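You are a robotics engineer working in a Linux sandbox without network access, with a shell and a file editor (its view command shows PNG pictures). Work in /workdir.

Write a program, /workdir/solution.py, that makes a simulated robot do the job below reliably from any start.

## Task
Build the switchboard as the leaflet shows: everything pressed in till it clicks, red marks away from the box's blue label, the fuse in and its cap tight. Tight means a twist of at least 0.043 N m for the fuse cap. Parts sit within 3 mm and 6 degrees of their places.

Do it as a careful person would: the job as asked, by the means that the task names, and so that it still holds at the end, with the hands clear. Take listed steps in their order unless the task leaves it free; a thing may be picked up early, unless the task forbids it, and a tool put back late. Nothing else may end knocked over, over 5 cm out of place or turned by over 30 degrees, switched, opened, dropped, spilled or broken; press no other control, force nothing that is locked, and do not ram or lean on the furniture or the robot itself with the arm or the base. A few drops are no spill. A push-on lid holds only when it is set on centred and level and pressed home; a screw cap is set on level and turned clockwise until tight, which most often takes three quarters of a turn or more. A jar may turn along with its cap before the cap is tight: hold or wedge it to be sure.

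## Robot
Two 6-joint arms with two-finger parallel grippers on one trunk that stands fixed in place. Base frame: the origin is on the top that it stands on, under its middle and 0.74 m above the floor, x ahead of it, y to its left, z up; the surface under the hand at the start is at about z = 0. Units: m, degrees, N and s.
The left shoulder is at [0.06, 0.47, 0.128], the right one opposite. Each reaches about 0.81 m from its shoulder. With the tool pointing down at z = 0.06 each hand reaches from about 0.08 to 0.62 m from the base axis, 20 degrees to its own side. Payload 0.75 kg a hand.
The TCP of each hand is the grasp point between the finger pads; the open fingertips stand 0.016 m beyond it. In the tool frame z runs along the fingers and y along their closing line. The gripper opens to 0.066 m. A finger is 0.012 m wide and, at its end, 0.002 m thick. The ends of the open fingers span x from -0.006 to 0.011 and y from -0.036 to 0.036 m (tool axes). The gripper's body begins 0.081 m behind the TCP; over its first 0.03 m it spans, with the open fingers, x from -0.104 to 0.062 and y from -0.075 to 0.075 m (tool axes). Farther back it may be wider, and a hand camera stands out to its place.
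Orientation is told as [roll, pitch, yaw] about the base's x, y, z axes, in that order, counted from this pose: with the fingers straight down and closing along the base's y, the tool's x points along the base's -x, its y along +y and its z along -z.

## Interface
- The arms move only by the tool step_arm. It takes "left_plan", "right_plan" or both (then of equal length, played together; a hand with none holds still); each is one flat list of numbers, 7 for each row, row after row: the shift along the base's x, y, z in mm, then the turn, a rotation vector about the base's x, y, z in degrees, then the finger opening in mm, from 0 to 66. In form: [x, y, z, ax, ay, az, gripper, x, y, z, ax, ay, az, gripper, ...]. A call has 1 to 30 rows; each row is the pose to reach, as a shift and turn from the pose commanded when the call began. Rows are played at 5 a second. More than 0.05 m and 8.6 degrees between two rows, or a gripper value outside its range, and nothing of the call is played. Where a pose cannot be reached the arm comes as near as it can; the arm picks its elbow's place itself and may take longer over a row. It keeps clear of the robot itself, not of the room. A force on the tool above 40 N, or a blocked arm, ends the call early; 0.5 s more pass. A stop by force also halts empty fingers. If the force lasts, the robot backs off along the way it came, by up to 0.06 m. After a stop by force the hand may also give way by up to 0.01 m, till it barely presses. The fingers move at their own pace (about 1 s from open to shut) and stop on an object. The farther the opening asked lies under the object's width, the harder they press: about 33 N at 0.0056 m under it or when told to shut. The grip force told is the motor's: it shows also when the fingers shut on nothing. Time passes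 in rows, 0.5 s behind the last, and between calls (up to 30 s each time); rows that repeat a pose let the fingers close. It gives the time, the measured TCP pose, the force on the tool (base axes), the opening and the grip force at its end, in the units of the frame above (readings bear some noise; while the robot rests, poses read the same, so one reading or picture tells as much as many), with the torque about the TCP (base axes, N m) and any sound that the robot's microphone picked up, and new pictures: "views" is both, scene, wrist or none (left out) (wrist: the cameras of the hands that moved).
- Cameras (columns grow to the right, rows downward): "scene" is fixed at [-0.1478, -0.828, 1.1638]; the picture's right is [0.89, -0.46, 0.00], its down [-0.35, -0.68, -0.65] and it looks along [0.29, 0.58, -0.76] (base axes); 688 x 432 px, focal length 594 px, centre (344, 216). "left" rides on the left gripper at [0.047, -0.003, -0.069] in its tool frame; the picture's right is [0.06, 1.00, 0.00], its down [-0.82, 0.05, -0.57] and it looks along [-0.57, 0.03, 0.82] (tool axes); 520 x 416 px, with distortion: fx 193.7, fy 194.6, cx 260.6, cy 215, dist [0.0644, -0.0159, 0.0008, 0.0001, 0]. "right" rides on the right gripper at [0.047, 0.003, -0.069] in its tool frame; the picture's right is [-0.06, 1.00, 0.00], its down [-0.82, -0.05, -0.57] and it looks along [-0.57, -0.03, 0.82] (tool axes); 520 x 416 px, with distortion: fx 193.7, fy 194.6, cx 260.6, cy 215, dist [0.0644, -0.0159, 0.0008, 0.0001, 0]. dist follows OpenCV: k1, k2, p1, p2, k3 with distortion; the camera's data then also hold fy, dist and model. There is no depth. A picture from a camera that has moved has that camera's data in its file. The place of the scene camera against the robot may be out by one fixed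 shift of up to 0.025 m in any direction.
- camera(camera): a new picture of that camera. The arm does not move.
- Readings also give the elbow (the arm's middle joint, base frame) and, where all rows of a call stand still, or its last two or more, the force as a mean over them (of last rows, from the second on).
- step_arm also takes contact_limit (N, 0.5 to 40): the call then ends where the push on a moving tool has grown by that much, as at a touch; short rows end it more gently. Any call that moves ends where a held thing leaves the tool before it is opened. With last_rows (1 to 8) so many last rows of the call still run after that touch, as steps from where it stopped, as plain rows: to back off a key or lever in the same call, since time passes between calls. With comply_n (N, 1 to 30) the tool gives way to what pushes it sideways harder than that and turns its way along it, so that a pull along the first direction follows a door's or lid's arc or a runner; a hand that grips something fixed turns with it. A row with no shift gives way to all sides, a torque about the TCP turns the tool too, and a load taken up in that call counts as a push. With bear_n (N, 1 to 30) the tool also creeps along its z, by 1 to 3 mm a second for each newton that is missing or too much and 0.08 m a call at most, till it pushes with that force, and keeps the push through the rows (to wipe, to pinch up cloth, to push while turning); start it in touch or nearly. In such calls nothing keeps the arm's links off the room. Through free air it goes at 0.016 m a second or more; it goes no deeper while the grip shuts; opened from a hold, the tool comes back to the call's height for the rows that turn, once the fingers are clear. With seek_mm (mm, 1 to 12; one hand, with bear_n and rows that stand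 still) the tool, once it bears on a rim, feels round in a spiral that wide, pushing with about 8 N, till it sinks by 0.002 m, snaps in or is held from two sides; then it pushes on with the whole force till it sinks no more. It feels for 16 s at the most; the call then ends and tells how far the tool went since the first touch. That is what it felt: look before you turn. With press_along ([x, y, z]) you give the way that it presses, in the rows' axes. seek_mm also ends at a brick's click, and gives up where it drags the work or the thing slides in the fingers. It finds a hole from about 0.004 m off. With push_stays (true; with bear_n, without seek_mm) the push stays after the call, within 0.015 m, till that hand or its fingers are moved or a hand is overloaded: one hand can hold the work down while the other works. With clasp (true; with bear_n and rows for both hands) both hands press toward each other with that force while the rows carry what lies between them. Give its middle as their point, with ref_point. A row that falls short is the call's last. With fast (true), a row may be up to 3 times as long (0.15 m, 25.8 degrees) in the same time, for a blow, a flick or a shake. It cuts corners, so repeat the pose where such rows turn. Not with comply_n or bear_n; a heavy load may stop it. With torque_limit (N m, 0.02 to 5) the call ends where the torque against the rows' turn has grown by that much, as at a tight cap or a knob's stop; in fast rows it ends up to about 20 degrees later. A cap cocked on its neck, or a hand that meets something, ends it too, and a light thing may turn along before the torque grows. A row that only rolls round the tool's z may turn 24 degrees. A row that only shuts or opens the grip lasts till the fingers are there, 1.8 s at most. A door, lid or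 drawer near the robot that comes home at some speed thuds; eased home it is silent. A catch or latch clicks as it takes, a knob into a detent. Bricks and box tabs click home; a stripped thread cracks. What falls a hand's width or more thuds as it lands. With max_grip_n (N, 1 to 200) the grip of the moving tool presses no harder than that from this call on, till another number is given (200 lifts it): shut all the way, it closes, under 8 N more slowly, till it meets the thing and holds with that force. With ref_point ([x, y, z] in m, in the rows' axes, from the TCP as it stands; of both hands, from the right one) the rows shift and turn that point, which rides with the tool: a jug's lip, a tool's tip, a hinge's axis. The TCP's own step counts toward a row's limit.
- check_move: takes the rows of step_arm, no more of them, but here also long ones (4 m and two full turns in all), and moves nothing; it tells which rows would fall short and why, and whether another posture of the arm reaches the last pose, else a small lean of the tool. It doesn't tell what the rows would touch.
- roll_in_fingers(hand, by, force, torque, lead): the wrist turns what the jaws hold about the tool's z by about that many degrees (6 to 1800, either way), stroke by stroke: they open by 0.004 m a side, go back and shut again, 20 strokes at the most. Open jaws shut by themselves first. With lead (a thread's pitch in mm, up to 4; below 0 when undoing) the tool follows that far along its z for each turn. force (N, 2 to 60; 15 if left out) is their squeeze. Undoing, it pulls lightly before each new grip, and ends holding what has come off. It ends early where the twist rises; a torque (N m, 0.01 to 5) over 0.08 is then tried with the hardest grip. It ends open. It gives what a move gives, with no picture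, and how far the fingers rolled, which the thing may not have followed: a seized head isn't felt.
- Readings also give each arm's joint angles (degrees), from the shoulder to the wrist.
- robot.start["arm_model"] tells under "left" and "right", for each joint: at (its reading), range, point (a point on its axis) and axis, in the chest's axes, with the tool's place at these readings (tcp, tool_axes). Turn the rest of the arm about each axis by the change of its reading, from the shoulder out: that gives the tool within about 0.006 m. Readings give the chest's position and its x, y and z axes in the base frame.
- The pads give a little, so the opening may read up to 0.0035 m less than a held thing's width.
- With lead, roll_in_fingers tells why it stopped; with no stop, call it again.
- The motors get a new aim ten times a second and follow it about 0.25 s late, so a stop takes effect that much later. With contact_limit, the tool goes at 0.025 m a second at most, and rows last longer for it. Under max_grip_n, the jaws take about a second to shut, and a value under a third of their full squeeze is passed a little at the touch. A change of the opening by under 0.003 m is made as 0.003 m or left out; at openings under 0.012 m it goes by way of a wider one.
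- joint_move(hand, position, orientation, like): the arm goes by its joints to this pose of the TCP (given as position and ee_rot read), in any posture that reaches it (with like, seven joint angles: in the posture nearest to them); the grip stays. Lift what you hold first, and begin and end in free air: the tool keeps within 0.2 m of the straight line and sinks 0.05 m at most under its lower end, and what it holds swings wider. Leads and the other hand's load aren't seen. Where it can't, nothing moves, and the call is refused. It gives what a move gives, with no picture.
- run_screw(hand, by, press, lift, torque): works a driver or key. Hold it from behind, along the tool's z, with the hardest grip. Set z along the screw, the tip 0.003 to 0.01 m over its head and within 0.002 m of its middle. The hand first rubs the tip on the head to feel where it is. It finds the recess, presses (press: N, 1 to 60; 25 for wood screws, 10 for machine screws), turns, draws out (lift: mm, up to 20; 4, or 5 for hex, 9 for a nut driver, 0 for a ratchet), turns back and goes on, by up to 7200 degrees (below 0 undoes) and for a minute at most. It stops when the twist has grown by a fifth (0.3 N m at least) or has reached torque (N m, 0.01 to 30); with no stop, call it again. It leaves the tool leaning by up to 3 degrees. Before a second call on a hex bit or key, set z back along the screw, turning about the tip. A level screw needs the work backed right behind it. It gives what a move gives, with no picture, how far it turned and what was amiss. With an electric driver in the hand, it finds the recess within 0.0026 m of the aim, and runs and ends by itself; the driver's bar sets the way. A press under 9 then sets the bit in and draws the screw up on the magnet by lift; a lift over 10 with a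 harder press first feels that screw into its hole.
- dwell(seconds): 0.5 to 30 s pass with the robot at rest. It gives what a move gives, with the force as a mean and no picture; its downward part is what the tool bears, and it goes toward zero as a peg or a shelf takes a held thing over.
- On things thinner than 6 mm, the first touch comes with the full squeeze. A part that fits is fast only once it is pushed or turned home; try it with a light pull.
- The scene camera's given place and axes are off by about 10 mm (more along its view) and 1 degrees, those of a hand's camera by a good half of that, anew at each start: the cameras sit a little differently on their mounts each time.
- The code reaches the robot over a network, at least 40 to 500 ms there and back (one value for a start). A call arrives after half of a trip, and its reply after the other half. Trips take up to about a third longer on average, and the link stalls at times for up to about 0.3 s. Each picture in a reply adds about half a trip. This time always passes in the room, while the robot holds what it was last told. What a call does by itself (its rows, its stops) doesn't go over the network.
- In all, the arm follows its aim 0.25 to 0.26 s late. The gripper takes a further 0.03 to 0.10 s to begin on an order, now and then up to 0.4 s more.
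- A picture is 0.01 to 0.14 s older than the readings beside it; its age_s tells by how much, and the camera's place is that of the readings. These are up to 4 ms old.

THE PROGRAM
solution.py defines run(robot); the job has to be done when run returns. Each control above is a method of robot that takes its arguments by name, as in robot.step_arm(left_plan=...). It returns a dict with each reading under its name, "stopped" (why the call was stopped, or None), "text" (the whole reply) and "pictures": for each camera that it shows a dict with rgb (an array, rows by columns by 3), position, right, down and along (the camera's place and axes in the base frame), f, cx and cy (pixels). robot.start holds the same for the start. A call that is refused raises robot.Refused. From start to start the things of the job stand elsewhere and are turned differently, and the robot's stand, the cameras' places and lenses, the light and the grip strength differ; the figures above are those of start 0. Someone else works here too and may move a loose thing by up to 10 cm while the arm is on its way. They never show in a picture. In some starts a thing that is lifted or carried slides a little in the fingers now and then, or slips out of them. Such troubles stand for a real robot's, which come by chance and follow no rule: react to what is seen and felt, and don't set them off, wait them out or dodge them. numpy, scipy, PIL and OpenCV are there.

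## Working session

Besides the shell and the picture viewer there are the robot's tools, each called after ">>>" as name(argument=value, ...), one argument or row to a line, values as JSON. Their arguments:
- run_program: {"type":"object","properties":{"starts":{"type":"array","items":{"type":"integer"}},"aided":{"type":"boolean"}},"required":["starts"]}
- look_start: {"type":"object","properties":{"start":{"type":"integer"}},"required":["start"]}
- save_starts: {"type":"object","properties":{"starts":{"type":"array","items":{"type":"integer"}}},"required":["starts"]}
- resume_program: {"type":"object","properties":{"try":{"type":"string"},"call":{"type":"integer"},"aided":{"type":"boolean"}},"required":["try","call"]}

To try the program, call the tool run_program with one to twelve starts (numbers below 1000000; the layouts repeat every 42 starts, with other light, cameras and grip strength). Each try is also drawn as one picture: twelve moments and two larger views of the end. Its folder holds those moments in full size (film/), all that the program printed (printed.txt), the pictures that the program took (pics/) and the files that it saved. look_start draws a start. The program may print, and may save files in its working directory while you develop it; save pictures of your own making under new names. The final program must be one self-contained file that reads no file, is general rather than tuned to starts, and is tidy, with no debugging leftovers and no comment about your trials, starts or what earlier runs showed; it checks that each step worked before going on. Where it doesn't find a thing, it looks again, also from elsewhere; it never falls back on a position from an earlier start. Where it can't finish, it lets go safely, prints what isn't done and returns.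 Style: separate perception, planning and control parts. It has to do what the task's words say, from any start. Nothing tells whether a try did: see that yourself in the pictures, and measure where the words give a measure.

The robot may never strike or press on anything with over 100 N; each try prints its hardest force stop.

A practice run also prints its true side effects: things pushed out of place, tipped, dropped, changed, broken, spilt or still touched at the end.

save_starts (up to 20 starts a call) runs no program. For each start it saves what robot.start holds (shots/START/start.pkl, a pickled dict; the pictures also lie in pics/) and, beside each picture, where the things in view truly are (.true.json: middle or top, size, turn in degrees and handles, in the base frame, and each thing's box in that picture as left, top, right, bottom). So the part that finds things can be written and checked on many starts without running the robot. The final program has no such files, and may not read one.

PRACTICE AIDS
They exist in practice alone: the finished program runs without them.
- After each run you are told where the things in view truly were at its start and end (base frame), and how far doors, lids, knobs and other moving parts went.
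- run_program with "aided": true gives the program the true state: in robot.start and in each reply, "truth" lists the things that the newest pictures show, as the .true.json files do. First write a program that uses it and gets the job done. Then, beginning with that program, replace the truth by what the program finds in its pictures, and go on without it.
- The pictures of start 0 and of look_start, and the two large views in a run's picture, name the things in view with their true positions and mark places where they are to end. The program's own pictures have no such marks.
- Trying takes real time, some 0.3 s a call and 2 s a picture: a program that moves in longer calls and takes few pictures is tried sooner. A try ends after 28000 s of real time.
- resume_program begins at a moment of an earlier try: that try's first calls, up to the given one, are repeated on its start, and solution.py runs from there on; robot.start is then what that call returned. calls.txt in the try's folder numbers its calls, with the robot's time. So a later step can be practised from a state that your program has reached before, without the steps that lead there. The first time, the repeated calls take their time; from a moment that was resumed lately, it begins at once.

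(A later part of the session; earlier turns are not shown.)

```bash
cd /workdir/runs; for d in 038_*; do echo == $d; cat $d/printed.txt | head -3 | cut -c1-200; grep -E "DROP|TROUBLE|CRASH|FALLEN|adopt|SEATED (cap|knob)|cpu" $d/notes.txt | grep -v "slipped" | awk '/DROP/{f=1} f' | sed 's/ \+/ /g' | cut -c1-125 | head -60; done
```

```text
== 038_start10
[729 p169] DROP frame [425. -44. 90.] in box [ 35. -26. 90.]
[745 p172] FALLEN? frame 3 1.86 1.00 middle [441.03 -56.54 54.18] tilt 5.81
[761 p176] FALLEN? frame 7 1.92 0.99 middle [439.87 -56.47 53.84] tilt 4.80
[832 p188] DROP frame [354. 23. 85.] in box [-32. 45. 85.]
[845 p191] FALLEN? frame 3 1.67 1.00 middle [352.19 20.45 54.51] tilt 6.14
[859 p195] FALLEN? frame 7 1.31 0.99 middle [352.29 20.14 54.14] tilt 3.94
[886 p201] FALLEN? frame 3 1.50 0.94 middle [386.24 -25.69 56.39] tilt 2.49
[904 p205] FALLEN? frame 7 1.48 0.88 middle [386.47 -25.46 56.81] tilt 1.53
[948 p215] DROP knob [315. 1. 93.] in box [-73. 25. 93.]
[964 p218] FALLEN? knob 3 -0.17 0.01 middle [ 438.18 -105.54 13.19] tilt 106.87
[979 p221] FALLEN? knob 6 -0.14 0.00 middle [483.84 55.11 9.1 ] tilt 172.31
[1054 p243] adopt? fuse cap True [ 39. -163. 9.] score 0.62 in 0.72 around 1.00 shown 1.00 0
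[1057 p244] adopt? fuse cap True [ 39. -163. 9.] score 0.55 in 0.83 around 0.96 shown 1.00 0
[1060 p245] adopt? knob True [ 39. -164. 13.] score 0.59 in 0.87 around 0.93 shown 1.00 0
[1066 p246] adopt? fuse cap True [ 40. -162. 8.] score 0.58 in 0.92 around 0.82 shown 1.00 1
[1078 p249] FALLEN? knob 3 -0.37 0.07 middle [363.75 67.29 9.2 ] tilt 171.27
[1093 p252] FALLEN? knob 6 -0.08 0.01 middle [484.38 37.95 13.55] tilt 114.16
[1178 p275] adopt? fuse cap True [ 39. -163. 9.] score 0.60 in 0.78 around 0.96 shown 1.00 0
[1181 p276] adopt? knob True [ 39. -167. 13.] score 0.58 in 0.88 around 0.98 shown 1.00 0
[1209 p280] TROUBLE the knob is not clearly seen
[1235 p284] TROUBLE the knob is not clearly seen
[1244 p285] adopt? fuse cap True [ 39. -169. 9.] score 0.51 in 0.85 around 0.77 shown 1.00 0
[1259 p287] adopt? knob True [ 39. -166. 13.] score 0.75 in 0.88 around 0.84 shown 1.00 1
[1302 p296] adopt? knob True [122. -99. 7.] score 0.77 in 0.88 around 0.90 shown 1.00 1
[1302 p296] TROUBLE the knob is not where or what it seemed
[1335 p304] SEATED knob knob True [-0.07 -0.03 -0.87 0.1 -0.2 0.13]
[1388 p316] DROP fuse cap [207. -35. 89.] in box [-182. -4. 89.]
[1395 p317] adopt? fuse cap True [207. -35. 9.] score 0.98 in 0.82 around 1.00 shown 1.00 0
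[1585 p336] SEATED cap 728 [ 0.1 -0.17 -0.88 0.02 0.12 -0. ]
[1588 p336] cpu 226.98
== 038_start16
Stopped: no way was found to move the frame. Not done: cover frame 2, knob, fuse, fuse cap
[672 p145] DROP bell push [164. 176. 51.] in box [-123. -141. 51.]
[679 p146] adopt? fuse holder True [179. 96. 11.] score 0.92 in 0.88 around 0.75 shown 1.00 0
[867 p185] DROP frame [283. 70. 136.] in box [-17. -22. 136.]
[880 p188] FALLEN? frame 3 1.82 0.98 middle [281.53 74.48 51.15] tilt 8.88
[898 p192] FALLEN? frame 7 1.80 0.98 middle [281.39 73.32 50.65] tilt 10.92
[898 p192] TROUBLE no way was found to move the frame
[911 p195] FALLEN? frame 3 2.06 0.99 middle [281.48 72.43 51.52] tilt 12.28
[927 p199] FALLEN? frame 7 1.89 0.99 middle [281.24 73.35 50.73] tilt 10.83
[927 p199] TROUBLE no way was found to move the frame
[940 p202] FALLEN? frame 3 1.96 1.00 middle [281.06 73.72 51.48] tilt 9.28
[958 p206] FALLEN? frame 7 1.82 0.99 middle [281.4 75.18 51.63] tilt 12.33
[958 p206] TROUBLE no way was found to move the frame
[972 p209] FALLEN? frame 3 2.01 0.99 middle [280.89 73.6 51.56] tilt 7.80
[988 p213] FALLEN? frame 7 1.82 0.99 middle [281.25 74.01 50.84] tilt 8.98
[988 p213] TROUBLE no way was found to move the frame
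[1001 p216] FALLEN? frame 3 1.95 1.00 middle [281.02 73.79 51.2 ] tilt 8.47
[1016 p220] FALLEN? frame 7 1.83 1.00 middle [281.31 73.91 51.63] tilt 12.67
[1016 p220] TROUBLE no way was found to move the frame
[1028 p223] FALLEN? frame 3 1.99 0.99 middle [281.1 73.88 51.2 ] tilt 8.39
[1044 p227] FALLEN? frame 7 1.94 0.99 middle [281.25 73.83 51.85] tilt 12.46
[1044 p227] TROUBLE no way was found to move the frame
[1057 p230] FALLEN? frame 3 1.94 1.00 middle [281.32 73.18 51.36] tilt 8.69
[1073 p234] FALLEN? frame 7 1.85 1.00 middle [281.23 75.42 51.04] tilt 11.38
[1073 p234] TROUBLE no way was found to move the frame
[1075 p234] cpu 208.43
== 038_start3
Stopped: no bell push was found. Not done: module 8 (bell push), module 9 (regulator), cover frame 1, cover frame 2, knob, fuse, fuse cap
[225 p60] DROP switch [137. -20. 78.] in box [ -73. -217. 78.]
[239 p62] adopt? fuse holder True [187. 125. 18.] score 0.79 in 0.87 around 0.96 shown 1.00 0
[301 p75] DROP socket [ 404. -187. 87.] in box [93. 51. 87.]
[313 p77] adopt? fuse holder True [ 401. -258. 11.] score 0.76 in 0.91 around 0.69 shown 0.98 0
[317 p78] adopt? regulator True [ 393. -243. 22.] score 0.50 in 0.92 around 0.69 shown 1.00 1
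[593 p130] DROP switch [514. 212. 210.] in box [-307. 161. 210.]
[606 p133] adopt? fuse holder True [549. 176. 17.] score 0.82 in 0.88 around 0.81 shown 1.00 0
[740 p161] FALLEN? bell push 3 -0.05 0.18 middle [561.31 86.09 19.98] tilt 142.29
[753 p164] FALLEN? bell push 3 0.00 0.15 middle [ 299.23 -157.63 60.64] tilt 87.33
[870 p201] FALLEN? bell push 7 0.30 0.20 middle [560.56 -94.04 14.06] tilt 93.64
[882 p204] FALLEN? bell push 7 0.35 0.20 middle [559.6 106.74 18.76] tilt 111.65
[892 p207] FALLEN? bell push 7 0.80 0.16 middle [558.05 117.94 12.25] tilt 90.89
[904 p210] FALLEN? bell push 5 0.17 0.09 middle [379.35 405.67 22.88] tilt 54.80
[915 p213] FALLEN? bell push 7 -0.01 0.20 middle [ 558.21 -187.55 23.65] tilt 128.02
[926 p216] FALLEN? bell push 7 0.17 0.20 middle [384.84 387.61 22.03] tilt 55.19
[943 p219] FALLEN? bell push 7 0.06 0.06 middle [ 5.6 -48.61 49.6 ] tilt 161.67
[965 p222] FALLEN? bell push 7 0.12 0.09 middle [-85.43 172.88 24.08] tilt 92.70
[1009 p239] adopt? fuse cap True [ 537. -409. 9.] score 1.00 in 0.86 around 1.00 shown 1.00 1
[1015 p242] adopt? fuse cap True [ 537. -409. 9.] score 1.00 in 0.91 around 1.00 shown 1.00 0
[1027 p248] TROUBLE no bell push was found
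[1037 p251] FALLEN? bell push 3 -0.10 0.22 middle [559.03 88.43 20.07] tilt 140.76
[1050 p254] FALLEN? bell push 3 0.00 0.15 middle [398.71 -0.92 48.89] tilt 85.65
[1166 p291] FALLEN? bell push 6 0.12 0.17 middle [271.16 419.4 14.81] tilt 53.83
[1179 p294] FALLEN? bell push 7 0.66 0.24 middle [562.41 42.45 18.25] tilt 113.61
[1189 p297] FALLEN? bell push 7 0.26 0.14 middle [363.99 427.68 23.05] tilt 53.67
[1199 p300] FALLEN? bell push 7 0.61 0.22 middle [562.3 119.44 16.2 ] tilt 114.59
[1209 p303] FALLEN? bell push 7 0.90 0.20 middle [559.37 129.07 17.3 ] tilt 94.63
[1219 p306] FALLEN? bell push 7 0.25 0.18 middle [ 557.1 -190.45 21.08] tilt 112.38
[1229 p309] FALLEN? bell push 7 0.19 0.28 middle [ 559.67 -184.31 17.83] tilt 110.53
[1240 p312] FALLEN? bell push 4 0.00 0.24 middle [ 0.11 -378.18 27.88] tilt 111.76
[1286 p329] adopt? fuse cap True [ 537. -410. 9.] score 1.00 in 0.85 around 1.00 shown 1.00 1
[1292 p332] adopt? fuse cap True [ 537. -409. 9.] score 1.00 in 0.88 around 1.00 shown 1.00 0
[1304 p338] TROUBLE no bell push was found
[1314 p341] FALLEN? bell push 3 0.76 0.28 middle [561.57 45.64 21.01] tilt 77.66
[1329 p344] FALLEN? bell push 3 0.01 0.20 middle [401.32 -22.6 62.14] tilt 142.83
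[1452 p381] FALLEN? bell push 7 0.20 0.13 middle [267.46 422.02 14.81] tilt 58.87
[1460 p384] FALLEN? bell push 7 0.79 0.25 middle [560. 43.61 21.49] tilt 89.54
[1472 p387] FALLEN? bell push 7 0.36 0.16 middle [ 569.03 -112.48 20.97] tilt 108.04
[1482 p390] FALLEN? bell push 7 0.18 0.10 middle [269.96 422.13 18.63] tilt 55.25
[1490 p393] FALLEN? bell push 7 0.30 0.13 middle [267.01 425.5 14.35] tilt 53.90
[1501 p396] FALLEN? bell push 7 0.26 0.25 middle [ 568.79 -116.84 19.67] tilt 113.65
[1516 p399] FALLEN? bell push 5 0.03 0.12 middle [-117.38 -118.08 17.59] tilt 138.01
[1527 p402] FALLEN? bell push 7 0.01 0.05 middle [ 40.76 -362.17 27.16] tilt 112.20
[1574 p419] adopt? fuse cap True [ 537. -410. 9.] score 1.00 in 0.86 around 1.00 shown 1.00 1
[1580 p422] adopt? fuse cap True [ 537. -409. 9.] score 1.00 in 0.87 around 1.00 shown 1.00 0
[1592 p428] TROUBLE no bell push was found
[1604 p431] FALLEN? bell push 3 0.12 0.25 middle [564.77 152.86 23.31] tilt 75.53
[1617 p434] FALLEN? bell push 3 -0.03 0.16 middle [408.96 -20.07 59.02] tilt 136.23
[1733 p471] FALLEN? bell push 7 0.06 0.18 middle [173.52 450.22 28.44] tilt 87.05
[1742 p474] FALLEN? bell push 7 0.32 0.17 middle [561.66 133.89 17. ] tilt 96.77
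[1750 p477] FALLEN? bell push 7 0.23 0.07 middle [364.59 429.28 16.46] tilt 53.49
[1761 p480] FALLEN? bell push 7 0.08 0.23 middle [562.67 67.28 21.98] tilt 76.25
[1773 p482] TROUBLE the right arm was stopped on its way
[1787 p485] FALLEN? bell push 3 -0.10 0.41 middle [555.83 135.97 23.51] tilt 135.03
[1800 p488] FALLEN? bell push 3 0.02 0.16 middle [ 303.17 -167.59 55.55] tilt 70.02
[1910 p525] FALLEN? bell push 7 0.25 0.14 middle [268.8 421.37 15.8 ] tilt 56.40
[1921 p528] FALLEN? bell push 7 0.42 0.16 middle [561.43 131.87 15.5 ] tilt 89.75
[1929 p531] FALLEN? bell push 7 0.16 0.10 middle [266.12 423.13 12.85] tilt 67.92
[1937 p534] FALLEN? bell push 7 0.33 0.16 middle [265.13 421.35 14.93] tilt 53.90
[1954 p537] FALLEN? bell push 4 0.07 0.10 middle [ -83.51 -101.95 18.96] tilt 141.20
== 038_start5
[97 p35] DROP switch [445. 440. 63.] in box [ -55. -378. 63.]
[103 p36] adopt? fuse holder True [489. 411. 18.] score 0.98 in 0.76 around 0.87 shown 1.00 0
[110 p38] adopt? fuse holder True [219. 72. 10.] score 0.80 in 0.90 around 0.88 shown 1.00 0
[110 p38] TROUBLE the switch is not where or what it seemed
[186 p55] DROP socket [ 200. -155. 86.] in box [137. 236. 86.]
[204 p58] adopt? regulator True [ 198. -157. 21.] score 0.92 in 0.96 around 0.71 shown 1.00 0
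[848 p193] DROP knob [315. 115. 97.] in box [ 45. -39. 97.]
[859 p196] FALLEN? knob 3 1.76 0.75 middle [315.64 116.24 58.62] tilt 177.01
[872 p200] FALLEN? knob 7 1.72 0.77 middle [314.95 115.52 58.54] tilt 174.85
[904 p207] SEATED knob knob True [-0.22 0.23 -1.2 -0.15 -0.35 0.28]
[916 p210] DROP fuse [ 367. -255. 123.] in box [-37. 325. 123.]
[921 p211] adopt? fuse True [ 383. -249. 3.] score 0.79 in 0.86 around 0.98 shown 1.00 0
[961 p221] DROP fuse cap [349. 25. 95.] in box [ 3. 48. 95.]
[970 p223] adopt? fuse cap True [ 409. -176. 9.] score 0.50 in 0.88 around 1.00 shown 1.00 0
[1045 p240] TROUBLE the box had moved
[1329 p275] SEATED cap 728 [-0.03 -0.16 -1.17 0.09 -0.01 -0. ]
[1331 p275] cpu 169.70
== 038_start8
Stopped: the grip on the fuse cap is wrong. Not done: fuse cap
[97 p35] DROP switch [ 462. -276. 109.] in box [-210. 111. 109.]
[108 p38] adopt? fuse holder True [ 366. -452. 11.] score 0.70 in 0.88 around 0.88 shown 1.00 0
[244 p65] adopt? fuse holder True [266. -4. 12.] score 0.83 in 0.81 around 0.67 shown 1.00 0
[244 p65] TROUBLE the switch is not where or what it seemed
[801 p172] DROP frame [211. 92. 44.] in box [ 35. -262. 44.]
[809 p173] adopt? frame True [212. 92. 6.] score 1.00 in 0.99 around 0.85 shown 1.00 0
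[856 p183] DROP knob [ 282. -185. 96.] in box [-32. 17. 96.]
[871 p186] FALLEN? knob 3 1.32 0.41 middle [ 280.87 -183.64 62.34] tilt 130.32
[881 p190] FALLEN? knob 7 1.08 0.33 middle [ 280.74 -184.7 60.58] tilt 83.73
[891 p193] FALLEN? knob 7 1.31 0.54 middle [ 282.48 -185.51 58.6 ] tilt 177.39
[909 p197] FALLEN? knob 7 1.32 0.52 middle [ 282.13 -185.42 57.68] tilt 176.90
[935 p204] SEATED knob knob True [ 0.25 -0.07 -1.07 0.27 0.34 -0.38]
[981 p214] DROP fuse cap [ 306. -129. 100.] in box [-56. -39. 100.]
[998 p217] FALLEN? fuse cap 3 0.78 0.57 middle [ 307.22 -128.83 61.81] tilt 85.34
[1017 p221] FALLEN? fuse cap 7 0.73 0.55 middle [ 305.69 -128.81 61.41] tilt 88.45
[1024 p222] TROUBLE the fuse cap is not clearly seen
[1034 p224] TROUBLE the fuse cap is not clearly seen
[1046 p225] TROUBLE the fuse cap is not clearly seen
[1059 p228] FALLEN? fuse cap 3 0.77 0.99 middle [ 307.06 -128.74 61.63] tilt 8.70
[1078 p232] FALLEN? fuse cap 7 0.74 0.56 middle [ 306.12 -128.71 61.5 ] tilt 87.17
[1089 p235] FALLEN? fuse cap 7 0.68 0.53 middle [ 306.5 -128.37 62.25] tilt 92.08
[1108 p239] FALLEN? fuse cap 7 0.77 0.51 middle [ 305.61 -128.24 61.41] tilt 91.93
[1213 p276] FALLEN? fuse cap 7 0.05 0.25 middle [ 532.61 -258.11 13.77] tilt 45.96
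[1219 p279] FALLEN? fuse cap 5 0.02 0.15 middle [235.88 382.95 13.06] tilt 36.21
[1230 p282] FALLEN? fuse cap 7 -0.05 0.11 middle [ 399.73 -182.22 14.15] tilt 118.91
[1244 p285] FALLEN? fuse cap 6 0.16 0.25 middle [ 166.41 -502.69 21.81] tilt 125.55
[1257 p288] FALLEN? fuse cap 7 0.01 0.00 middle [267.19 -78.3 12.09] tilt 92.47
[1266 p291] FALLEN? fuse cap 7 0.00 0.15 middle [329.48 331.05 10.47] tilt 162.76
[1278 p294] FALLEN? fuse cap 7 0.01 0.17 middle [ 329.47 -105.36 54.21] tilt 81.05
[1289 p297] FALLEN? fuse cap 7 0.01 0.06 middle [ 520. -329.84 13.41] tilt 128.52
[1367 p326] FALLEN? fuse cap 3 0.79 0.60 middle [ 306.73 -128.91 61.82] tilt 84.62
[1385 p330] FALLEN? fuse cap 7 0.78 0.56 middle [ 307.4 -129.16 61.86] tilt 91.43
[1396 p333] FALLEN? fuse cap 7 0.69 0.53 middle [ 305.67 -127.6 62.83] tilt 87.96
[1415 p337] FALLEN? fuse cap 7 0.71 0.52 middle [ 306.48 -128.96 62. ] tilt 94.19
[1525 p374] FALLEN? fuse cap 7 0.01 0.10 middle [235.97 380.85 14.02] tilt 38.76
[1538 p377] FALLEN? fuse cap 7 0.04 0.19 middle [ 536.13 -238.8 11.63] tilt 156.74
[1544 p380] FALLEN? fuse cap 7 0.01 0.23 middle [327.18 331.45 11.36] tilt 155.37
[1559 p383] FALLEN? fuse cap 7 0.23 0.26 middle [ 551.98 -322.31 11.4 ] tilt 48.73
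[1568 p386] FALLEN? fuse cap 7 0.00 0.28 middle [326.9 330.85 10.5 ] tilt 160.29
[1584 p389] FALLEN? fuse cap 4 0.30 0.47 middle [ 166.31 -502.32 23.25] tilt 146.25
[1604 p393] FALLEN? fuse cap 7 0.22 0.52 middle [ 162.36 -497.02 21.42] tilt 117.57
[1615 p396] FALLEN? fuse cap 7 0.01 0.00 middle [267.8 -79.28 14.98] tilt 94.40
[1623 p399] FALLEN? fuse cap 7 0.01 0.13 middle [343.21 334.91 10.31] tilt 173.90
[1685 p425] TROUBLE no fuse cap was found
[1699 p428] FALLEN? fuse cap 3 0.78 0.60 middle [ 305.91 -129.4 61.93] tilt 90.10
[1718 p432] FALLEN? fuse cap 7 0.75 0.54 middle [ 306.75 -129.16 61.83] tilt 91.21
[1729 p435] FALLEN? fuse cap 7 0.80 0.52 middle [ 306.03 -129.34 61.79] tilt 82.39
[1748 p439] FALLEN? fuse cap 7 0.77 0.54 middle [ 306.59 -128.06 61.89] tilt 80.94
[1794 p449] adopt? block True [208. 373. 8.] score 0.52 in 0.83 around 0.94 shown 1.00 0
[1866 p476] FALLEN? fuse cap 7 0.00 0.00 middle [424.43 585.84 13.03] tilt 47.71
[1872 p479] FALLEN? fuse cap 7 0.00 0.25 middle [322.4 330.03 10.24] tilt 173.65
[1886 p482] FALLEN? fuse cap 7 0.04 0.16 middle [ 538.88 -237.93 11.05] tilt 98.94
[1892 p485] FALLEN? fuse cap 7 0.00 0.25 middle [321.49 330.1 8.67] tilt 93.36
[1907 p488] FALLEN? fuse cap 7 0.14 0.36 middle [ 535.9 -229.79 12.22] tilt 95.60
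[1919 p492] FALLEN? fuse cap 7 0.43 0.13 middle [ 703.14 -313.04 13.1 ] tilt 115.24
[1930 p495] FALLEN? fuse cap 7 0.00 0.29 middle [322.27 330.25 12.58] tilt 59.88
[1937 p498] FALLEN? fuse cap 7 0.03 0.10 middle [146.68 472.56 23.21] tilt 113.43
[1950 p501] FALLEN? fuse cap 4 0.39 0.09 middle [ 135.27 -825.43 8.74] tilt 90.42
[2027 p530] FALLEN? fuse cap 3 0.59 0.55 middle [ 308.61 -126.26 63.14] tilt 68.45
[2046 p534] FALLEN? fuse cap 7 0.75 0.56 middle [ 305.61 -128.55 61.51] tilt 93.13
```

```bash
cd /workdir; ls; ls runs | tail -8; wc -l src/*; ls dev | head -100
```

```text
dev
pics
runs
shots
solution.py
src
start0
037_start4
037_start5
037_start8
038_start10
038_start16
038_start3
038_start5
038_start8
    21 src/00_head.py
   144 src/10_geometry.py
   176 src/20_parts.py
   417 src/30_vision.py
   492 src/35_world.py
   427 src/40_planning.py
   113 src/50_control.py
   494 src/55_skills.py
   223 src/60_job.py
  2507 total
__pycache__
arm.pkl
base.py
both.sh
build.py
devtail.py
drop.sh
e
ed.py
fing.pkl
go.sh
kin.py
layouts.pkl
ld.py
m0.png
m1.png
m2.png
m3.png
miss_013_start18.png
miss_013_start40.png
mont.py
o1.txt
o2.txt
obs.pkl
off.py
replay.py
src_019
src_028
src_032
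src_034
sum.sh
t1.py
t10.py
t11.py
t12.py
t13.py
t14.py
t15.py
t16.py
t17.py
t18.py
t19.py
t2.py
t20.py
t21.py
t22.py
t23.py
t24.py
t25.py
t26.py
t27.py
t28.py
t29.py
t3.py
t30.py
t31.py
t32.py
t33.py
t34.py
t35.py
t36.py
t37.py
t38.py
t39.py
t4.py
t40.py
t41.py
t42.py
t43.py
t44.py
t45.py
t46.py
t47.py
t5.py
t6.py
t7.py
t8.py
t9.py
vis.py
x_cap.py
x_cases.py
x_drop.py
x_frame.py
x_fric.py
x_fuse.py
x_go.py
x_ins.py
x_near.py
x_probe.py
x_rest.py
x_stiff.py
x_survey.py
```

```bash
cd /workdir; cat src/35_world*
```

```text
# ======================================================================================================
# Perception: the map of the things, and the arms' errors
# ======================================================================================================

def spread(shifts, turns):
    """A covariance from standard deviations in mm and degrees."""
    return np.diag(np.r_[np.broadcast_to(shifts, 3), np.broadcast_to(turns, 3) * DEG] ** 2.0)


def turned(covariance, rotation):
    """A covariance in its parent's axes, told in those of a frame that is turned so."""
    both_parts = np.kron(np.eye(2), rotation[:3, :3].T)
    return both_parts @ covariance @ both_parts.T


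# An arm's errors: its joints' zeros, the flex of joints 2 to 5, the pose of its base and that of its hand.
ARM_DOUBT = np.r_[np.array([1.2, 1.2, 1, 2.2, 2.2, 3, 0.12, 0.12, 0.4, 0.4]) * DEG,
                  5, 5, 4, np.full(3, 0.9 * DEG), 0.8, 0.5, 0.8, np.full(3, 0.3 * DEG)]
ARM_DRIFT = np.r_[np.array([0.01, 0.01, 0.01, 0.02, 0.02, 0.02]) * DEG, np.zeros(4), 0.05, 0.05, 0.05, np.zeros(9)]
HAND_OFFSET = np.array([0.9, 0, 0.6, 0, -0.2 * DEG, 0])
PICTURE_NOISE = spread(0.15, 0.07)
SLIDE, TUMBLE = spread((4, 0.7, 4), (2, 10, 2)), spread((3, 3, 5), (10, 10, 6))



def ways_round(turns, height=None):
    """The ways in which a part fits its own outline: turned about its axis and, given its height, end for end."""
    ways = planar(0, 0, np.arange(turns) * 2 * np.pi / turns)
    return ways if height is None else np.concatenate([ways, ways @ rigid(turn(np.pi * Y), height * Z)])


# Kinds that share an outline, and the ways round in which they fit it.
LOOKALIKES = {kind: (kinds, ways) for kinds, ways in (
    (NARROW, ways_round(2)), (WIDE, ways_round(4)), (['knob'], ways_round(18, 16.1)), (['fuse cap'], ways_round(1, 17.8)),
    (['box'], ways_round(2)), (['frame'], ways_round(1)), (['fuse'], ways_round(1)), (['block'], ways_round(1))) for kind in kinds}
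# What a patch of colour may be: its classes, its height, its least and greatest area, and the kinds.
CLUES = [((WHITE,), 22, 110, 4200, ('fuse holder', 'regulator')), ((WARM,), 10, 500, 3800, ('frame', 'block')),
         ((DARK, SLATE, RED), 12, 170, 1300, ('knob', 'fuse cap')), ((WHITE,), 4, 50, 330, ('fuse',))]


class Thing:
    """A part. Its pose is told from its parent: the table (None), another thing, or a hand."""

    def __init__(self, kind, cells, fallen):
        self.kind, self.cells = kind, cells
        self.pose, self.parent, self.seen_in, self.best_fit, self.fallen = np.eye(4), None, None, 0.0, fallen
        self.kinds, self.ways = LOOKALIKES[kind]
        self.way = 0
        self.votes = np.zeros((len(self.kinds), 1)) - 1000 * (self.ways[:, 2, 2] < 0) * (not fallen)

    @property
    def shape(self):
        return SHAPES[self.kind]

    @property
    def kind_margin(self):
        best = np.sort(self.votes.max(1))
        return best[-1] - best[-2] if len(best) > 1 else np.inf

    @property
    def turn_margin(self):
        votes = self.votes[self.kinds.index(self.kind)]
        unlike = (self.ways[:, 2, 2] < 0) | (self.ways[:, 1, 1] < 0.2) & (self.shape.turns == 1)
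        return votes[self.way] - votes[unlike].max(initial=-np.inf)

    @property
    def certainty(self):
        return min(self.kind_margin, self.turn_margin)


class World:
    """One Kalman filter over the arms' errors and the things' poses, fed by the hand cameras."""

    def __init__(self):
        count = len(ARM_DOUBT)
        self.errors = {hand: np.r_[np.zeros(count - 6), HAND_OFFSET] for hand in HANDS}
        self.arm_cells = {hand: np.arange(count) + count * k for k, hand in enumerate(HANDS)}
        self.covariance = np.diag(np.tile(ARM_DOUBT, 2) ** 2)
        self.mounts, self.things, self.box = dict(CAMERA_MOUNT), [], None
        self.last_loss, self.riddles, self.fuse_in_block = None, [], True

    def hand_pose(self, hand, joints, errors=None):
        """Where the hand truly is at these joint readings."""
        errors = self.errors[hand] if errors is None else errors
        flex = np.zeros(errors.shape[:-1] + (6,))
        flex[..., 1:5] = errors[..., 6:10]
        pose = chain(hand, joints + errors[..., :6] + flex * gravity_load(hand, joints))[0]
        return self._base(hand, errors) @ pose @ twist(errors[..., 16:])

    def joints_for(self, hand, poses):
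        """The joint readings at which the hand is truly at these poses."""
        errors = self.errors[hand]
        joints = solve_joints(hand, inverse(self._base(hand, errors)) @ poses @ inverse(twist(errors[16:]))) - errors[:6]
        return joints - np.r_[0, errors[6:10], 0] * gravity_load(hand, joints)

    @staticmethod
    def _base(hand, errors):
        return shift(SHOULDER[hand]) @ twist(errors[..., 10:16]) @ shift(-SHOULDER[hand])

    def camera(self, view):
        return self.hand_pose(view.hand, view.joints) @ self.mounts[view.hand]

    def pose_of(self, thing):
        """The pose on the table of a thing that isn't held."""
        return thing.pose if thing.parent is None else self.pose_of(thing.parent) @ thing.pose

    def standing(self):
        return [thing for thing in self.things if thing.parent not in HANDS]

    def add(self, kind, pose, covariance=None, parent=None, fallen=False):
        taken = {thing.cells[0] for thing in self.things}
        first = next(cell for cell in itertools.count(2 * len(ARM_DOUBT), 6) if cell not in taken)
        self.covariance = np.pad(self.covariance, (0, max(0, first + 6 - len(self.covariance))))
        thing = Thing(kind, np.arange(first, first + 6), fallen)
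        self.things.append(thing)
        self.put(thing, pose, covariance, parent, fallen)
        return thing

    def put(self, thing, pose, covariance=None, parent=None, fallen=False):
        """Starts a thing's pose anew. The covariance is in the parent's axes; by default it lies on the table."""
        if covariance is None:
            covariance = spread((25, 25, 0.25), (0.4, 0.4, 25))
        thing.pose, thing.parent, thing.fallen = pose, parent, fallen
        self.covariance[thing.cells] = self.covariance[:, thing.cells] = 0
        self.loosen(thing, covariance)

    def loosen(self, thing, covariance):
        free = np.r_[np.ones(5), 1 if thing.shape.turns < 12 else 0.01]
        self.covariance[np.ix_(thing.cells, thing.cells)] += turned(covariance, thing.pose) * np.outer(free, free)

    def remove(self, thing):
        self.things = [other for other in self.things if thing not in (other, other.parent)]

    def lose(self, thing, place):
        self.remove(thing)
        self.last_loss = place * (1, 1, 0)

    def forget_certainty(self):
        """Keeps the estimates but not the trust in them, so that the first pictures can be weighed again."""
        self.covariance[:] = 0
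        for cells in self.arm_cells.values():
            self.covariance[cells, cells] = ARM_DOUBT ** 2
        self.put(self.box, self.box.pose, spread((25, 25, 0.05), (0.03, 0.03, 10)))

    def in_camera(self, view, thing):
        if thing.parent == view.hand:
            return inverse(self.mounts[view.hand]) @ thing.pose
        return inverse(self.camera(view)) @ self.pose_of(thing)

    def scene(self, view, without=()):
        """The things and the robot's footings as (shape, pose in the camera's frame) pairs."""
        back = inverse(self.camera(view))
        return [(thing.shape, self.in_camera(view, thing) if thing.parent == view.hand else back @ self.pose_of(thing))
                for thing in self.things if thing not in without and thing.parent in (view.hand, None, *self.things)
                ] + [(shape, back @ pose) for shape, pose in FOOTINGS]

    def _sensitivity(self, view, thing, seen):
        """How a thing's pose in the camera's frame goes with the filter's state, and the noise beside that."""
        slope = np.zeros((6, len(self.covariance)))
        slope[:, thing.cells] = np.eye(6)
        distance = norm(apply(seen, thing.shape.middle))
        blur, sight = distance / view.focal[0], unit(apply(seen, thing.shape.middle)) @ seen[:3, :3]
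        noise = spread(0.05 + 0.15 * blur, (0.04 + 0.25 * blur) / thing.shape.radius / DEG)
        noise[:3, :3] += np.outer(sight, sight) * (0.25 * blur * distance / thing.shape.radius) ** 2
        if thing.parent not in HANDS:
            if thing.parent is not None:
                slope[:, thing.parent.cells] = adjoint(inverse(thing.pose))
            errors = self.errors[view.hand]
            nudged = self.hand_pose(view.hand, view.joints, errors + 1e-5 * np.eye(len(errors)))
            moves = untwist(inverse(self.hand_pose(view.hand, view.joints)) @ nudged).T / 1e-5
            lever = adjoint(inverse(self.mounts[view.hand] @ seen))
            slope[:, self.arm_cells[view.hand]] = -lever @ moves
            noise += lever @ PICTURE_NOISE @ lever.T
        return slope, noise

    def doubt(self, view, thing):
        """The covariance of a thing's pose in the camera's frame."""
        slope, noise = self._sensitivity(view, thing, self.in_camera(view, thing))
        return slope @ self.covariance @ slope.T + 2 * noise

    def _correct(self, view, thing, fit):
        expected = self.in_camera(view, thing)
        slope, noise = self._sensitivity(view, thing, expected)
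        shared = self.covariance @ slope.T
        gain = np.linalg.inv(np.eye(6) + fit.information @ (slope @ shared + noise))
        change = shared @ gain @ (fit.information @ untwist(inverse(expected) @ fit.pose) + fit.pull)
        self.covariance -= shared @ gain @ fit.information @ shared.T
        self.covariance = (self.covariance + self.covariance.T) / 2
        for hand, cells in self.arm_cells.items():
            self.errors[hand] = self.errors[hand] + change[cells]
        for other in self.things:
            other.pose = other.pose @ twist(change[other.cells])
        thing.seen_in, thing.best_fit = view, max(thing.best_fit, fit.score)

    def _vote(self, view, thing, fit, others):
        """Weighs the kinds and ways round that a thing may have. Where it takes over another, it tells the turn."""
        if thing.certainty > 150:
            return None
        variants = [(SHAPES[kind], fit.pose @ way) for kind in thing.kinds for way in thing.ways]
        thing.votes += variant_support(view, variants, others).reshape(thing.votes.shape)
        if thing.votes.max() < thing.votes[thing.kinds.index(thing.kind), thing.way] + 0.5:
            return None
        kind, thing.way = np.unravel_index(thing.votes.argmax(), thing.votes.shape)
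        spin = thing.ways[thing.way]
        thing.kind, thing.pose, thing.ways = thing.kinds[kind], thing.pose @ spin, inverse(spin) @ thing.ways
        change = adjoint(inverse(spin))
        self.covariance[thing.cells] = change @ self.covariance[thing.cells]
        self.covariance[:, thing.cells] = self.covariance[:, thing.cells] @ change.T
        return spin

    def measure(self, view, thing, guess=None, search=None):
        """Fits a thing where it is expected, or at a guess. Where that holds, the filter learns from it."""
        others, up = self.scene(view, [thing]), self.camera(view)[2, :3]
        if guess is None:
            guess = self.in_camera(view, thing)
        fit = EdgeFit(view, thing.shape, guess, self.doubt(view, thing) if search is None else search, others, up)
        if fit.score > 0.3:
            spin = self._vote(view, thing, fit, others) if thing.parent is None else None
            if spin is not None:
                nearby = turned(spread(1, (1, 1, 8 if thing.kind == 'knob' else 1)), np.eye(3))
                fit = EdgeFit(view, thing.shape, fit.pose @ spin, nearby, others, up)
        likeness = Likeness(view, thing.shape, fit.pose, others)
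        found = (fit.score > 0.45 and likeness.inside > 0.12 and fit.score + likeness.inside / 2 > 0.8
                 and fit.length > (12 if thing.kind == 'fuse' else 25))
        note('   measure', thing.kind, found, 'score', fit.score, 'len', int(fit.length), 'in', likeness.inside, 'shown', likeness.shown, 'd', untwist(inverse(self.in_camera(view, thing)) @ fit.pose) / [1, 1, 1, DEG, DEG, DEG]) if VERBOSE or not found else 0  #D
        if found:
            self._correct(view, thing, fit)
        return found

    def measure_contents(self, view):
        """Measures the parts in the box that are in view. Tells whether most are where they should be."""
        parts = [part for part in self.things if part.parent is self.box
                 and Likeness(view, part.shape, self.in_camera(view, part), self.scene(view, [part])).shown > 0.2]
        return sum(self.measure(view, part) for part in parts) > max(len(parts) / 2, 1)

    def track(self, view, thing):
        """Measures a held part, which may have slid, or a fallen one, which may lie tilted.

        It is taken to do so only where that fits the picture clearly better.
        """
        self.loosen(thing, spread(0.1, 0.1))
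        guess, others, up = self.in_camera(view, thing), self.scene(view, [thing]), self.camera(view)[2, :3]
        play, known = TUMBLE if thing.fallen else SLIDE, self.doubt(view, thing)
        still, *moved = (EdgeFit(view, thing.shape, guess, known + scale * turned(play, thing.pose), others, up)
                         for scale in (0, 0.1, 1))
        best = max(moved, key=lambda fit: fit.score)
        if best.score < 0.72 or best.score < still.score + 0.08 + 0.4 * (1 - best.score):
            return self.measure(view, thing)
        note('   SLID', thing.kind, thing.fallen, still.score, best.score, mm(inverse(guess) @ best.pose))  #D
        self.loosen(thing, play)
        return self.measure(view, thing, best.pose, turned(play, thing.pose) / 25)

    def prepare(self, view):
        view.hide_fingers(self.mounts[view.hand])
        cells = self.arm_cells[view.hand]
        self.covariance[cells, cells] += ARM_DRIFT ** 2

    def sweep(self, view, reach=420, lost=None):
        """Checks all loose things in a picture, drops those that are gone and adds those that are new.

        Parts like a lost kind may rest in any way.
        """
        doubted = []
        for thing in sorted(self.things, key=lambda thing: -thing.shape.radius):
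            if thing.parent is not None or thing not in self.things:
                continue
            seen = self.in_camera(view, thing)
            if norm(seen[:3, 3]) > reach + 2 * thing.shape.radius or apply(seen, thing.shape.corners)[:, 2].max() < 50:
                continue
            likeness = Likeness(view, thing.shape, seen, self.scene(view, [thing]))
            if likeness.shown < {'box': 0.06, 'frame': 0.25}.get(thing.kind, 0.7):
                continue
            if (self.track if thing.fallen else self.measure)(view, thing) or thing is self.box:
                continue
            if likeness.bare > 0.75:
                note('  gone', thing.kind, thing.pose[:3, 3])  #D
                self.lose(thing, thing.pose[:3, 3])
            else:
                doubted.append(thing)
        self.discover(view, doubted, reach, lost)

    def unexplained(self, view, without=()):
        """The pixels' classes, with -1 where a known thing or a finger shows."""
        mask = np.zeros(view.labels.shape, np.uint8)
        for shape, pose in self.scene(view, without)[:-len(FOOTINGS)]:
            for corners in shape.solids:
                corners = apply(pose, corners)
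                if corners[:, 2].min() > 10:
                    cv2.fillConvexPoly(mask, cv2.convexHull(np.rint(view.project(corners)).astype(np.int32)), 1)
        return np.where((cv2.dilate(mask, np.ones((5, 5), np.uint8)) > 0) | view.hidden, -1, view.labels)

    def patches(self, view, labels, classes, height, reach):
        """The patches of these classes on the table: each one's middle, area, share of table round it, and
        whether it is cut off by a finger or the picture's edge."""
        camera, out_of_sight = self.camera(view), np.pad(view.hidden[2:-2, 2:-2], 2, constant_values=True)
        mask = cv2.morphologyEx(np.isin(labels, classes).astype(np.uint8), cv2.MORPH_OPEN, np.ones((2, 2), np.uint8))
        numbers = ndimage.label(mask)[0]
        for number, area in enumerate(ndimage.find_objects(numbers), 1):
            area = tuple(slice(max(part.start - 6, 0), part.stop + 6) for part in area)
            patch = numbers[area] == number
            if patch.sum() < 25:
                continue
            rays = view.rays(np.argwhere(patch)[:, ::-1] + (area[1].start, area[0].start)) @ camera[:3, :3].T
            depth = (camera[2, 3] - height) / np.maximum(-rays[:, 2], 0.05)
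            middle = np.average(camera[:3, 3] + rays * depth[:, None], axis=0, weights=depth ** 3)
            ring = labels[area][ndimage.binary_dilation(patch, iterations=5) & ~patch]
            cut = out_of_sight[area][ndimage.binary_dilation(patch, iterations=2)].sum() > 8
            distance = norm(middle - camera[:3, 3])
            if distance < min(reach, 2.2 * (camera[2, 3] - height)) and -90 < middle[0] < 740:
                yield middle, (depth ** 3).sum() / (camera[2, 3] - height) / view.focal.prod(), np.mean(ring <= TABLE), cut

    def discover(self, view, doubted, reach, lost):
        labels, fallen = self.unexplained(view, doubted), LOOKALIKES[lost][0] if lost else ()
        for classes, height, least, most, kinds in CLUES[:None if lost == 'fuse' else -1]:
            for seed, area, free, cut in list(self.patches(view, labels, classes, height, reach)):
                room = min(norm(seed[:2] - base) - radius for base, radius in FEET)
                if not least < area < most or free < 0.25 or room < 0:
                    continue
                self.riddles += [seed] if room > 15 else []
                if cut and 'frame' not in kinds:
                    continue
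                camera = self.camera(view)
                options = [match_template(view, labels, camera, SHAPES[kind], rest, seed, 8 + SHAPES[kind].radius / 2)
                           + (kind,) for kind in kinds for rest in likely_rests(kind, kind in fallen)]
                options.sort(key=lambda option: -option[0])
                for worth, pose, kind in options[:2]:
                    if worth > max(0.5 * least, 0.75 * options[0][0]) and self._adopt(view, kind, pose, doubted, kind in fallen):
                        labels = self.unexplained(view, doubted)
                        break

    def _adopt(self, view, kind, pose, doubted, fallen):
        """Takes a guessed thing into the map if its edges and colours bear it out."""
        camera, shape, others = self.camera(view), SHAPES[kind], self.scene(view, doubted)
        search = turned(spread((2.5, 2.5, 1.5), (0.7, 0.7, 170 / shape.radius)), pose)
        fit = EdgeFit(view, shape, inverse(camera) @ pose, search, others, camera[2, :3])
        likeness = Likeness(view, shape, fit.pose, others)
        middle = apply(camera @ fit.pose, shape.middle)
        clashes = [thing for thing in self.standing() if thing.kind != 'frame' != kind
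                   and thing.shape.distance(apply(inverse(self.pose_of(thing)), middle)) < 0.4 * min(shape.high - shape.low)
                   or thing.kind == 'frame' == kind and norm(self.pose_of(thing)[:3, 3] - middle) < 40]
        good = (fit.score > 0.5 and likeness.inside > 0.55 and fit.score + likeness.inside > 1.3
                and likeness.around > 0.6 and likeness.shown > (0.55 if kind == 'frame' else 0.85))
        note('  adopt?', kind, good, middle.round(), 'score', fit.score, 'in', likeness.inside, 'around', likeness.around, 'shown', likeness.shown, len(clashes)) if VERBOSE or good else 0  #D
        if not good or any(thing not in doubted for thing in clashes):
            return False
        for thing in clashes:
            self.remove(thing)
        thing = self.add(kind, pose, fallen=fallen)
        if not self.measure(view, thing, fit.pose, search / 4):
            self.remove(thing)
            return False
        if kind == 'block' and self.fuse_in_block:
            self.add('fuse', FUSE_IN_BLOCK, spread(0.5, 1.5), thing)
        return True

    def gaps_about(self, place, cell=2.0):
        """A function that tells how far points near a place are from the table and the things; below zero inside them."""
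        corner, size = place * (1, 1, 0) - (170, 170, 5), np.array([171, 171, 56])
        points = lattice(*map(np.arange, size)) * cell + corner
        solid = points[:, 2] < 0
        for shape, pose in [(thing.shape, self.pose_of(thing)) for thing in self.standing()] + FOOTINGS:
            if norm(pose[:2, 3] - place[:2]) < 200 + shape.radius:
                local = apply(inverse(pose), points)
                near = np.flatnonzero(((local > shape.low) & (local < shape.high)).all(1))
                solid[near] |= shape.gap(local[near]) < 0
        solid = solid.reshape(size)
        gaps = cell * np.where(solid, 0.5 - ndimage.distance_transform_edt(solid), ndimage.distance_transform_edt(~solid) - 0.5)
        return lambda some: gaps[tuple(np.moveaxis(np.clip(np.rint((some - corner) / cell).astype(int), 0, size - 1), -1, 0))]

    def guess_fallen(self, views, kind, place, room):
        """The best pose for a part that lies anyhow near a place, on or against other things, or None.

        room tells how far points are from what is unknown.
        """
        fallen_case(self, views, (kind, place))  #D
        shape, gaps, random = SHAPES[kind], self.gaps_about(place), np.random.default_rng(0)
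        places = random.uniform((-130, -130, 0), (130, 130, 95), (400000, 3)) + place * (1, 1, 0)
        places = places[(gaps(places) > 0) & (gaps(places) < min(1.5 * shape.radius, 40)) & (room(places) > 15)]
        if len(views) < 3 or len(places) < 1000:
            return None
        backdrops = [Backdrop(view, self.camera(view), self.scene(view)) for view in views]
        poses, worths = fit_to_backdrops(backdrops, shape, places, gaps, random)
        search = spread(1, 50 / shape.radius)
        edges = np.mean([[EdgeFit(view, shape, inverse(self.camera(view)) @ pose, search, self.scene(view), self.camera(view)[2, :3]).score
                          for pose in poses] for view in views[-5:]], 0)
        best = np.argmax(edges + np.minimum(worths, 1) / 3)
        note('  FALLEN?', kind, len(views), worths[best], edges[best], 'middle', apply(poses[best], shape.middle), 'tilt', np.arccos(poses[best, 2, 2]) / DEG)  #D
        return poses[best] if worths[best] > 0.05 and edges[best] > 0.35 else None

    def add_fallen(self, kind, pose, views):
        """Takes a fallen part into the map if most of these pictures bear it out."""
        if SHAPES[kind].turns == 12:
            pose = pose @ planar(0, 0, heading(-pose[2, :3]))
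        thing = self.add(kind, pose, spread(1.5, 100 / SHAPES[kind].radius), fallen=True)
        if sum(self.track(view, thing) for view in views) <= len(views) / 2 or thing.best_fit < 0.75:
            self.remove(thing)

    def open_riddles(self):
        """The places where patches were seen that no known thing explains, those seen most often first."""
        seeds, places = np.reshape(self.riddles, (-1, 3)), []
        for thing in self.standing():
            seeds = seeds[thing.shape.distance(apply(inverse(self.pose_of(thing)), seeds)) > 12]
        while len(seeds):
            near = norm(seeds[:, None] - seeds) < 20
            group = near[near.sum(1).argmax()]
            places.append(seeds[group].mean(0))
            seeds = seeds[norm(seeds - places[-1]) > 45]
        return places

    def refind_box(self, view):
        """Looks for the box, with all that is in it, round where it was."""
        parts = [thing for thing in self.things if self.box in (thing, thing.parent)]
        camera, before = self.camera(view), self.box.pose
        shape = Shape([(paint, apply(inverse(before) @ self.pose_of(part), corners)) for part in parts
                       for paint, corners in zip(part.shape.paints, part.shape.solids)], [], spacing=3.0)
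        labels = np.where(view.hidden, -1, view.labels)
        pose = match_template(view, labels, camera, shape, np.eye(4), before[:3, 3], 110)[1]
        pose = pose @ planar(0, 0, np.pi * (pose[:3, 0] @ before[:3, 0] < 0))
        fit = EdgeFit(view, shape, inverse(camera) @ pose, spread((5, 5, 3), (1, 1, 3)), [], camera[2, :3])
        note('  refind', fit.score, mm(inverse(before) @ pose))  #D
        if fit.score < 0.55:
            return False
        self.put(self.box, pose, spread((15, 15, 0.05), (0.03, 0.03, 8)))
        for thing in self.things:
            if thing.parent is None and thing is not self.box and self.box.shape.distance(apply(inverse(pose), thing.pose[:3, 3])) < 5:
                self.remove(thing)
        return self.measure(view, self.box, fit.pose, spread(1, 0.5))

    def find_box(self, view):
        """The best fit of the box to the greatest patch of its plate's colour, as (worth, pose), or None."""
        labels = np.where(view.hidden, -1, view.labels)
        patches = [patch for patch in self.patches(view, labels, (SLATE,), PLATE_TOP, 600)
                   if 4000 < patch[1] < 35000 and 60 < patch[0][0] < 600]
        if patches:
            seed = max(patches, key=lambda patch: patch[1])[0]
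            return match_template(view, labels, self.camera(view), SHAPES['box'], np.eye(4), seed, 50)

    def fix_box(self, view, pose):
        """Fits the box from a rough pose in this picture. Neighbouring fits are tried, as its slots repeat."""
        camera, shape = self.camera(view), SHAPES['box']
        others = self.scene(view, [thing for thing in self.things if self.box in (thing, thing.parent)])
        search = spread((5, 5, 8), (3, 3, 3))
        fits = [EdgeFit(view, shape, inverse(camera) @ pose @ planar(x, 0, yaw), search, others, camera[2, :3])
                for x, yaw in ((0, 0), (-12, 0), (12, 0), (0, np.pi))[:3 if self.box else 4]]
        best = max(fits, key=lambda fit: fit.score)
        note('  fix_box', [round(float(f.score), 2) for f in fits])  #D
        if best.score < 0.55:
            return False
        if self.box is None:
            flat = camera @ best.pose
            self.box = self.add('box', planar(*flat[:2, 3], heading(flat[:, 0])), spread((40, 40, 0.05), (0.03, 0.03, 15)))
        return self.measure(view, self.box, best.pose, spread(1, 0.5))


FEET = [(np.zeros(2), 55)] + [(SHOULDER[hand][:2], 100) for hand in HANDS]


def likely_rests(kind, fallen):
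    """The ways of resting that look different: those in which parts are laid out, or all."""
    rests = SHAPES[kind].rests
    if kind == 'fuse':
        return rests[1:]
    if len(rests) == 6:
        return [rests[k] for k in ((0, 1, 3, 5) if fallen else (0, 1) if kind in NARROW else (0,))]
    return rests[:2 if fallen else 1]


def learn_world(world, views):
    """Finds the box, learns the arms' errors from it, and then maps the other things."""
    for view in views:
        world.prepare(view)
    guesses = [(*guess, view) for view in views for guess in [world.find_box(view)] if guess]
    guesses.sort(key=lambda guess: -guess[0])
    good = []
    for worth, pose, view in guesses:
        if world.box is not None:
            if sum(other.hand == view.hand for other in good) > 1:
                pose = world.box.pose
            else:
                pose = world.find_box(view)[1]
                pose = pose @ planar(0, 0, np.pi * (pose[:3, 0] @ world.box.pose[:3, 0] < 0))
                if norm(pose[:3, 3] - world.box.pose[:3, 3]) > 110 or pose[:3, 0] @ world.box.pose[:3, 0] < 0.9:
                    continue
        if worth > 6000 and world.fix_box(view, pose):
            good.append(view)
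    if {view.hand for view in good} != set(HANDS):
        return False
    seen = [world.in_camera(view, world.box) for view in good]
    world.forget_certainty()
    for view, guess in zip(good, seen):
        world.measure(view, world.box, guess, spread(2, 1))
    return True
```

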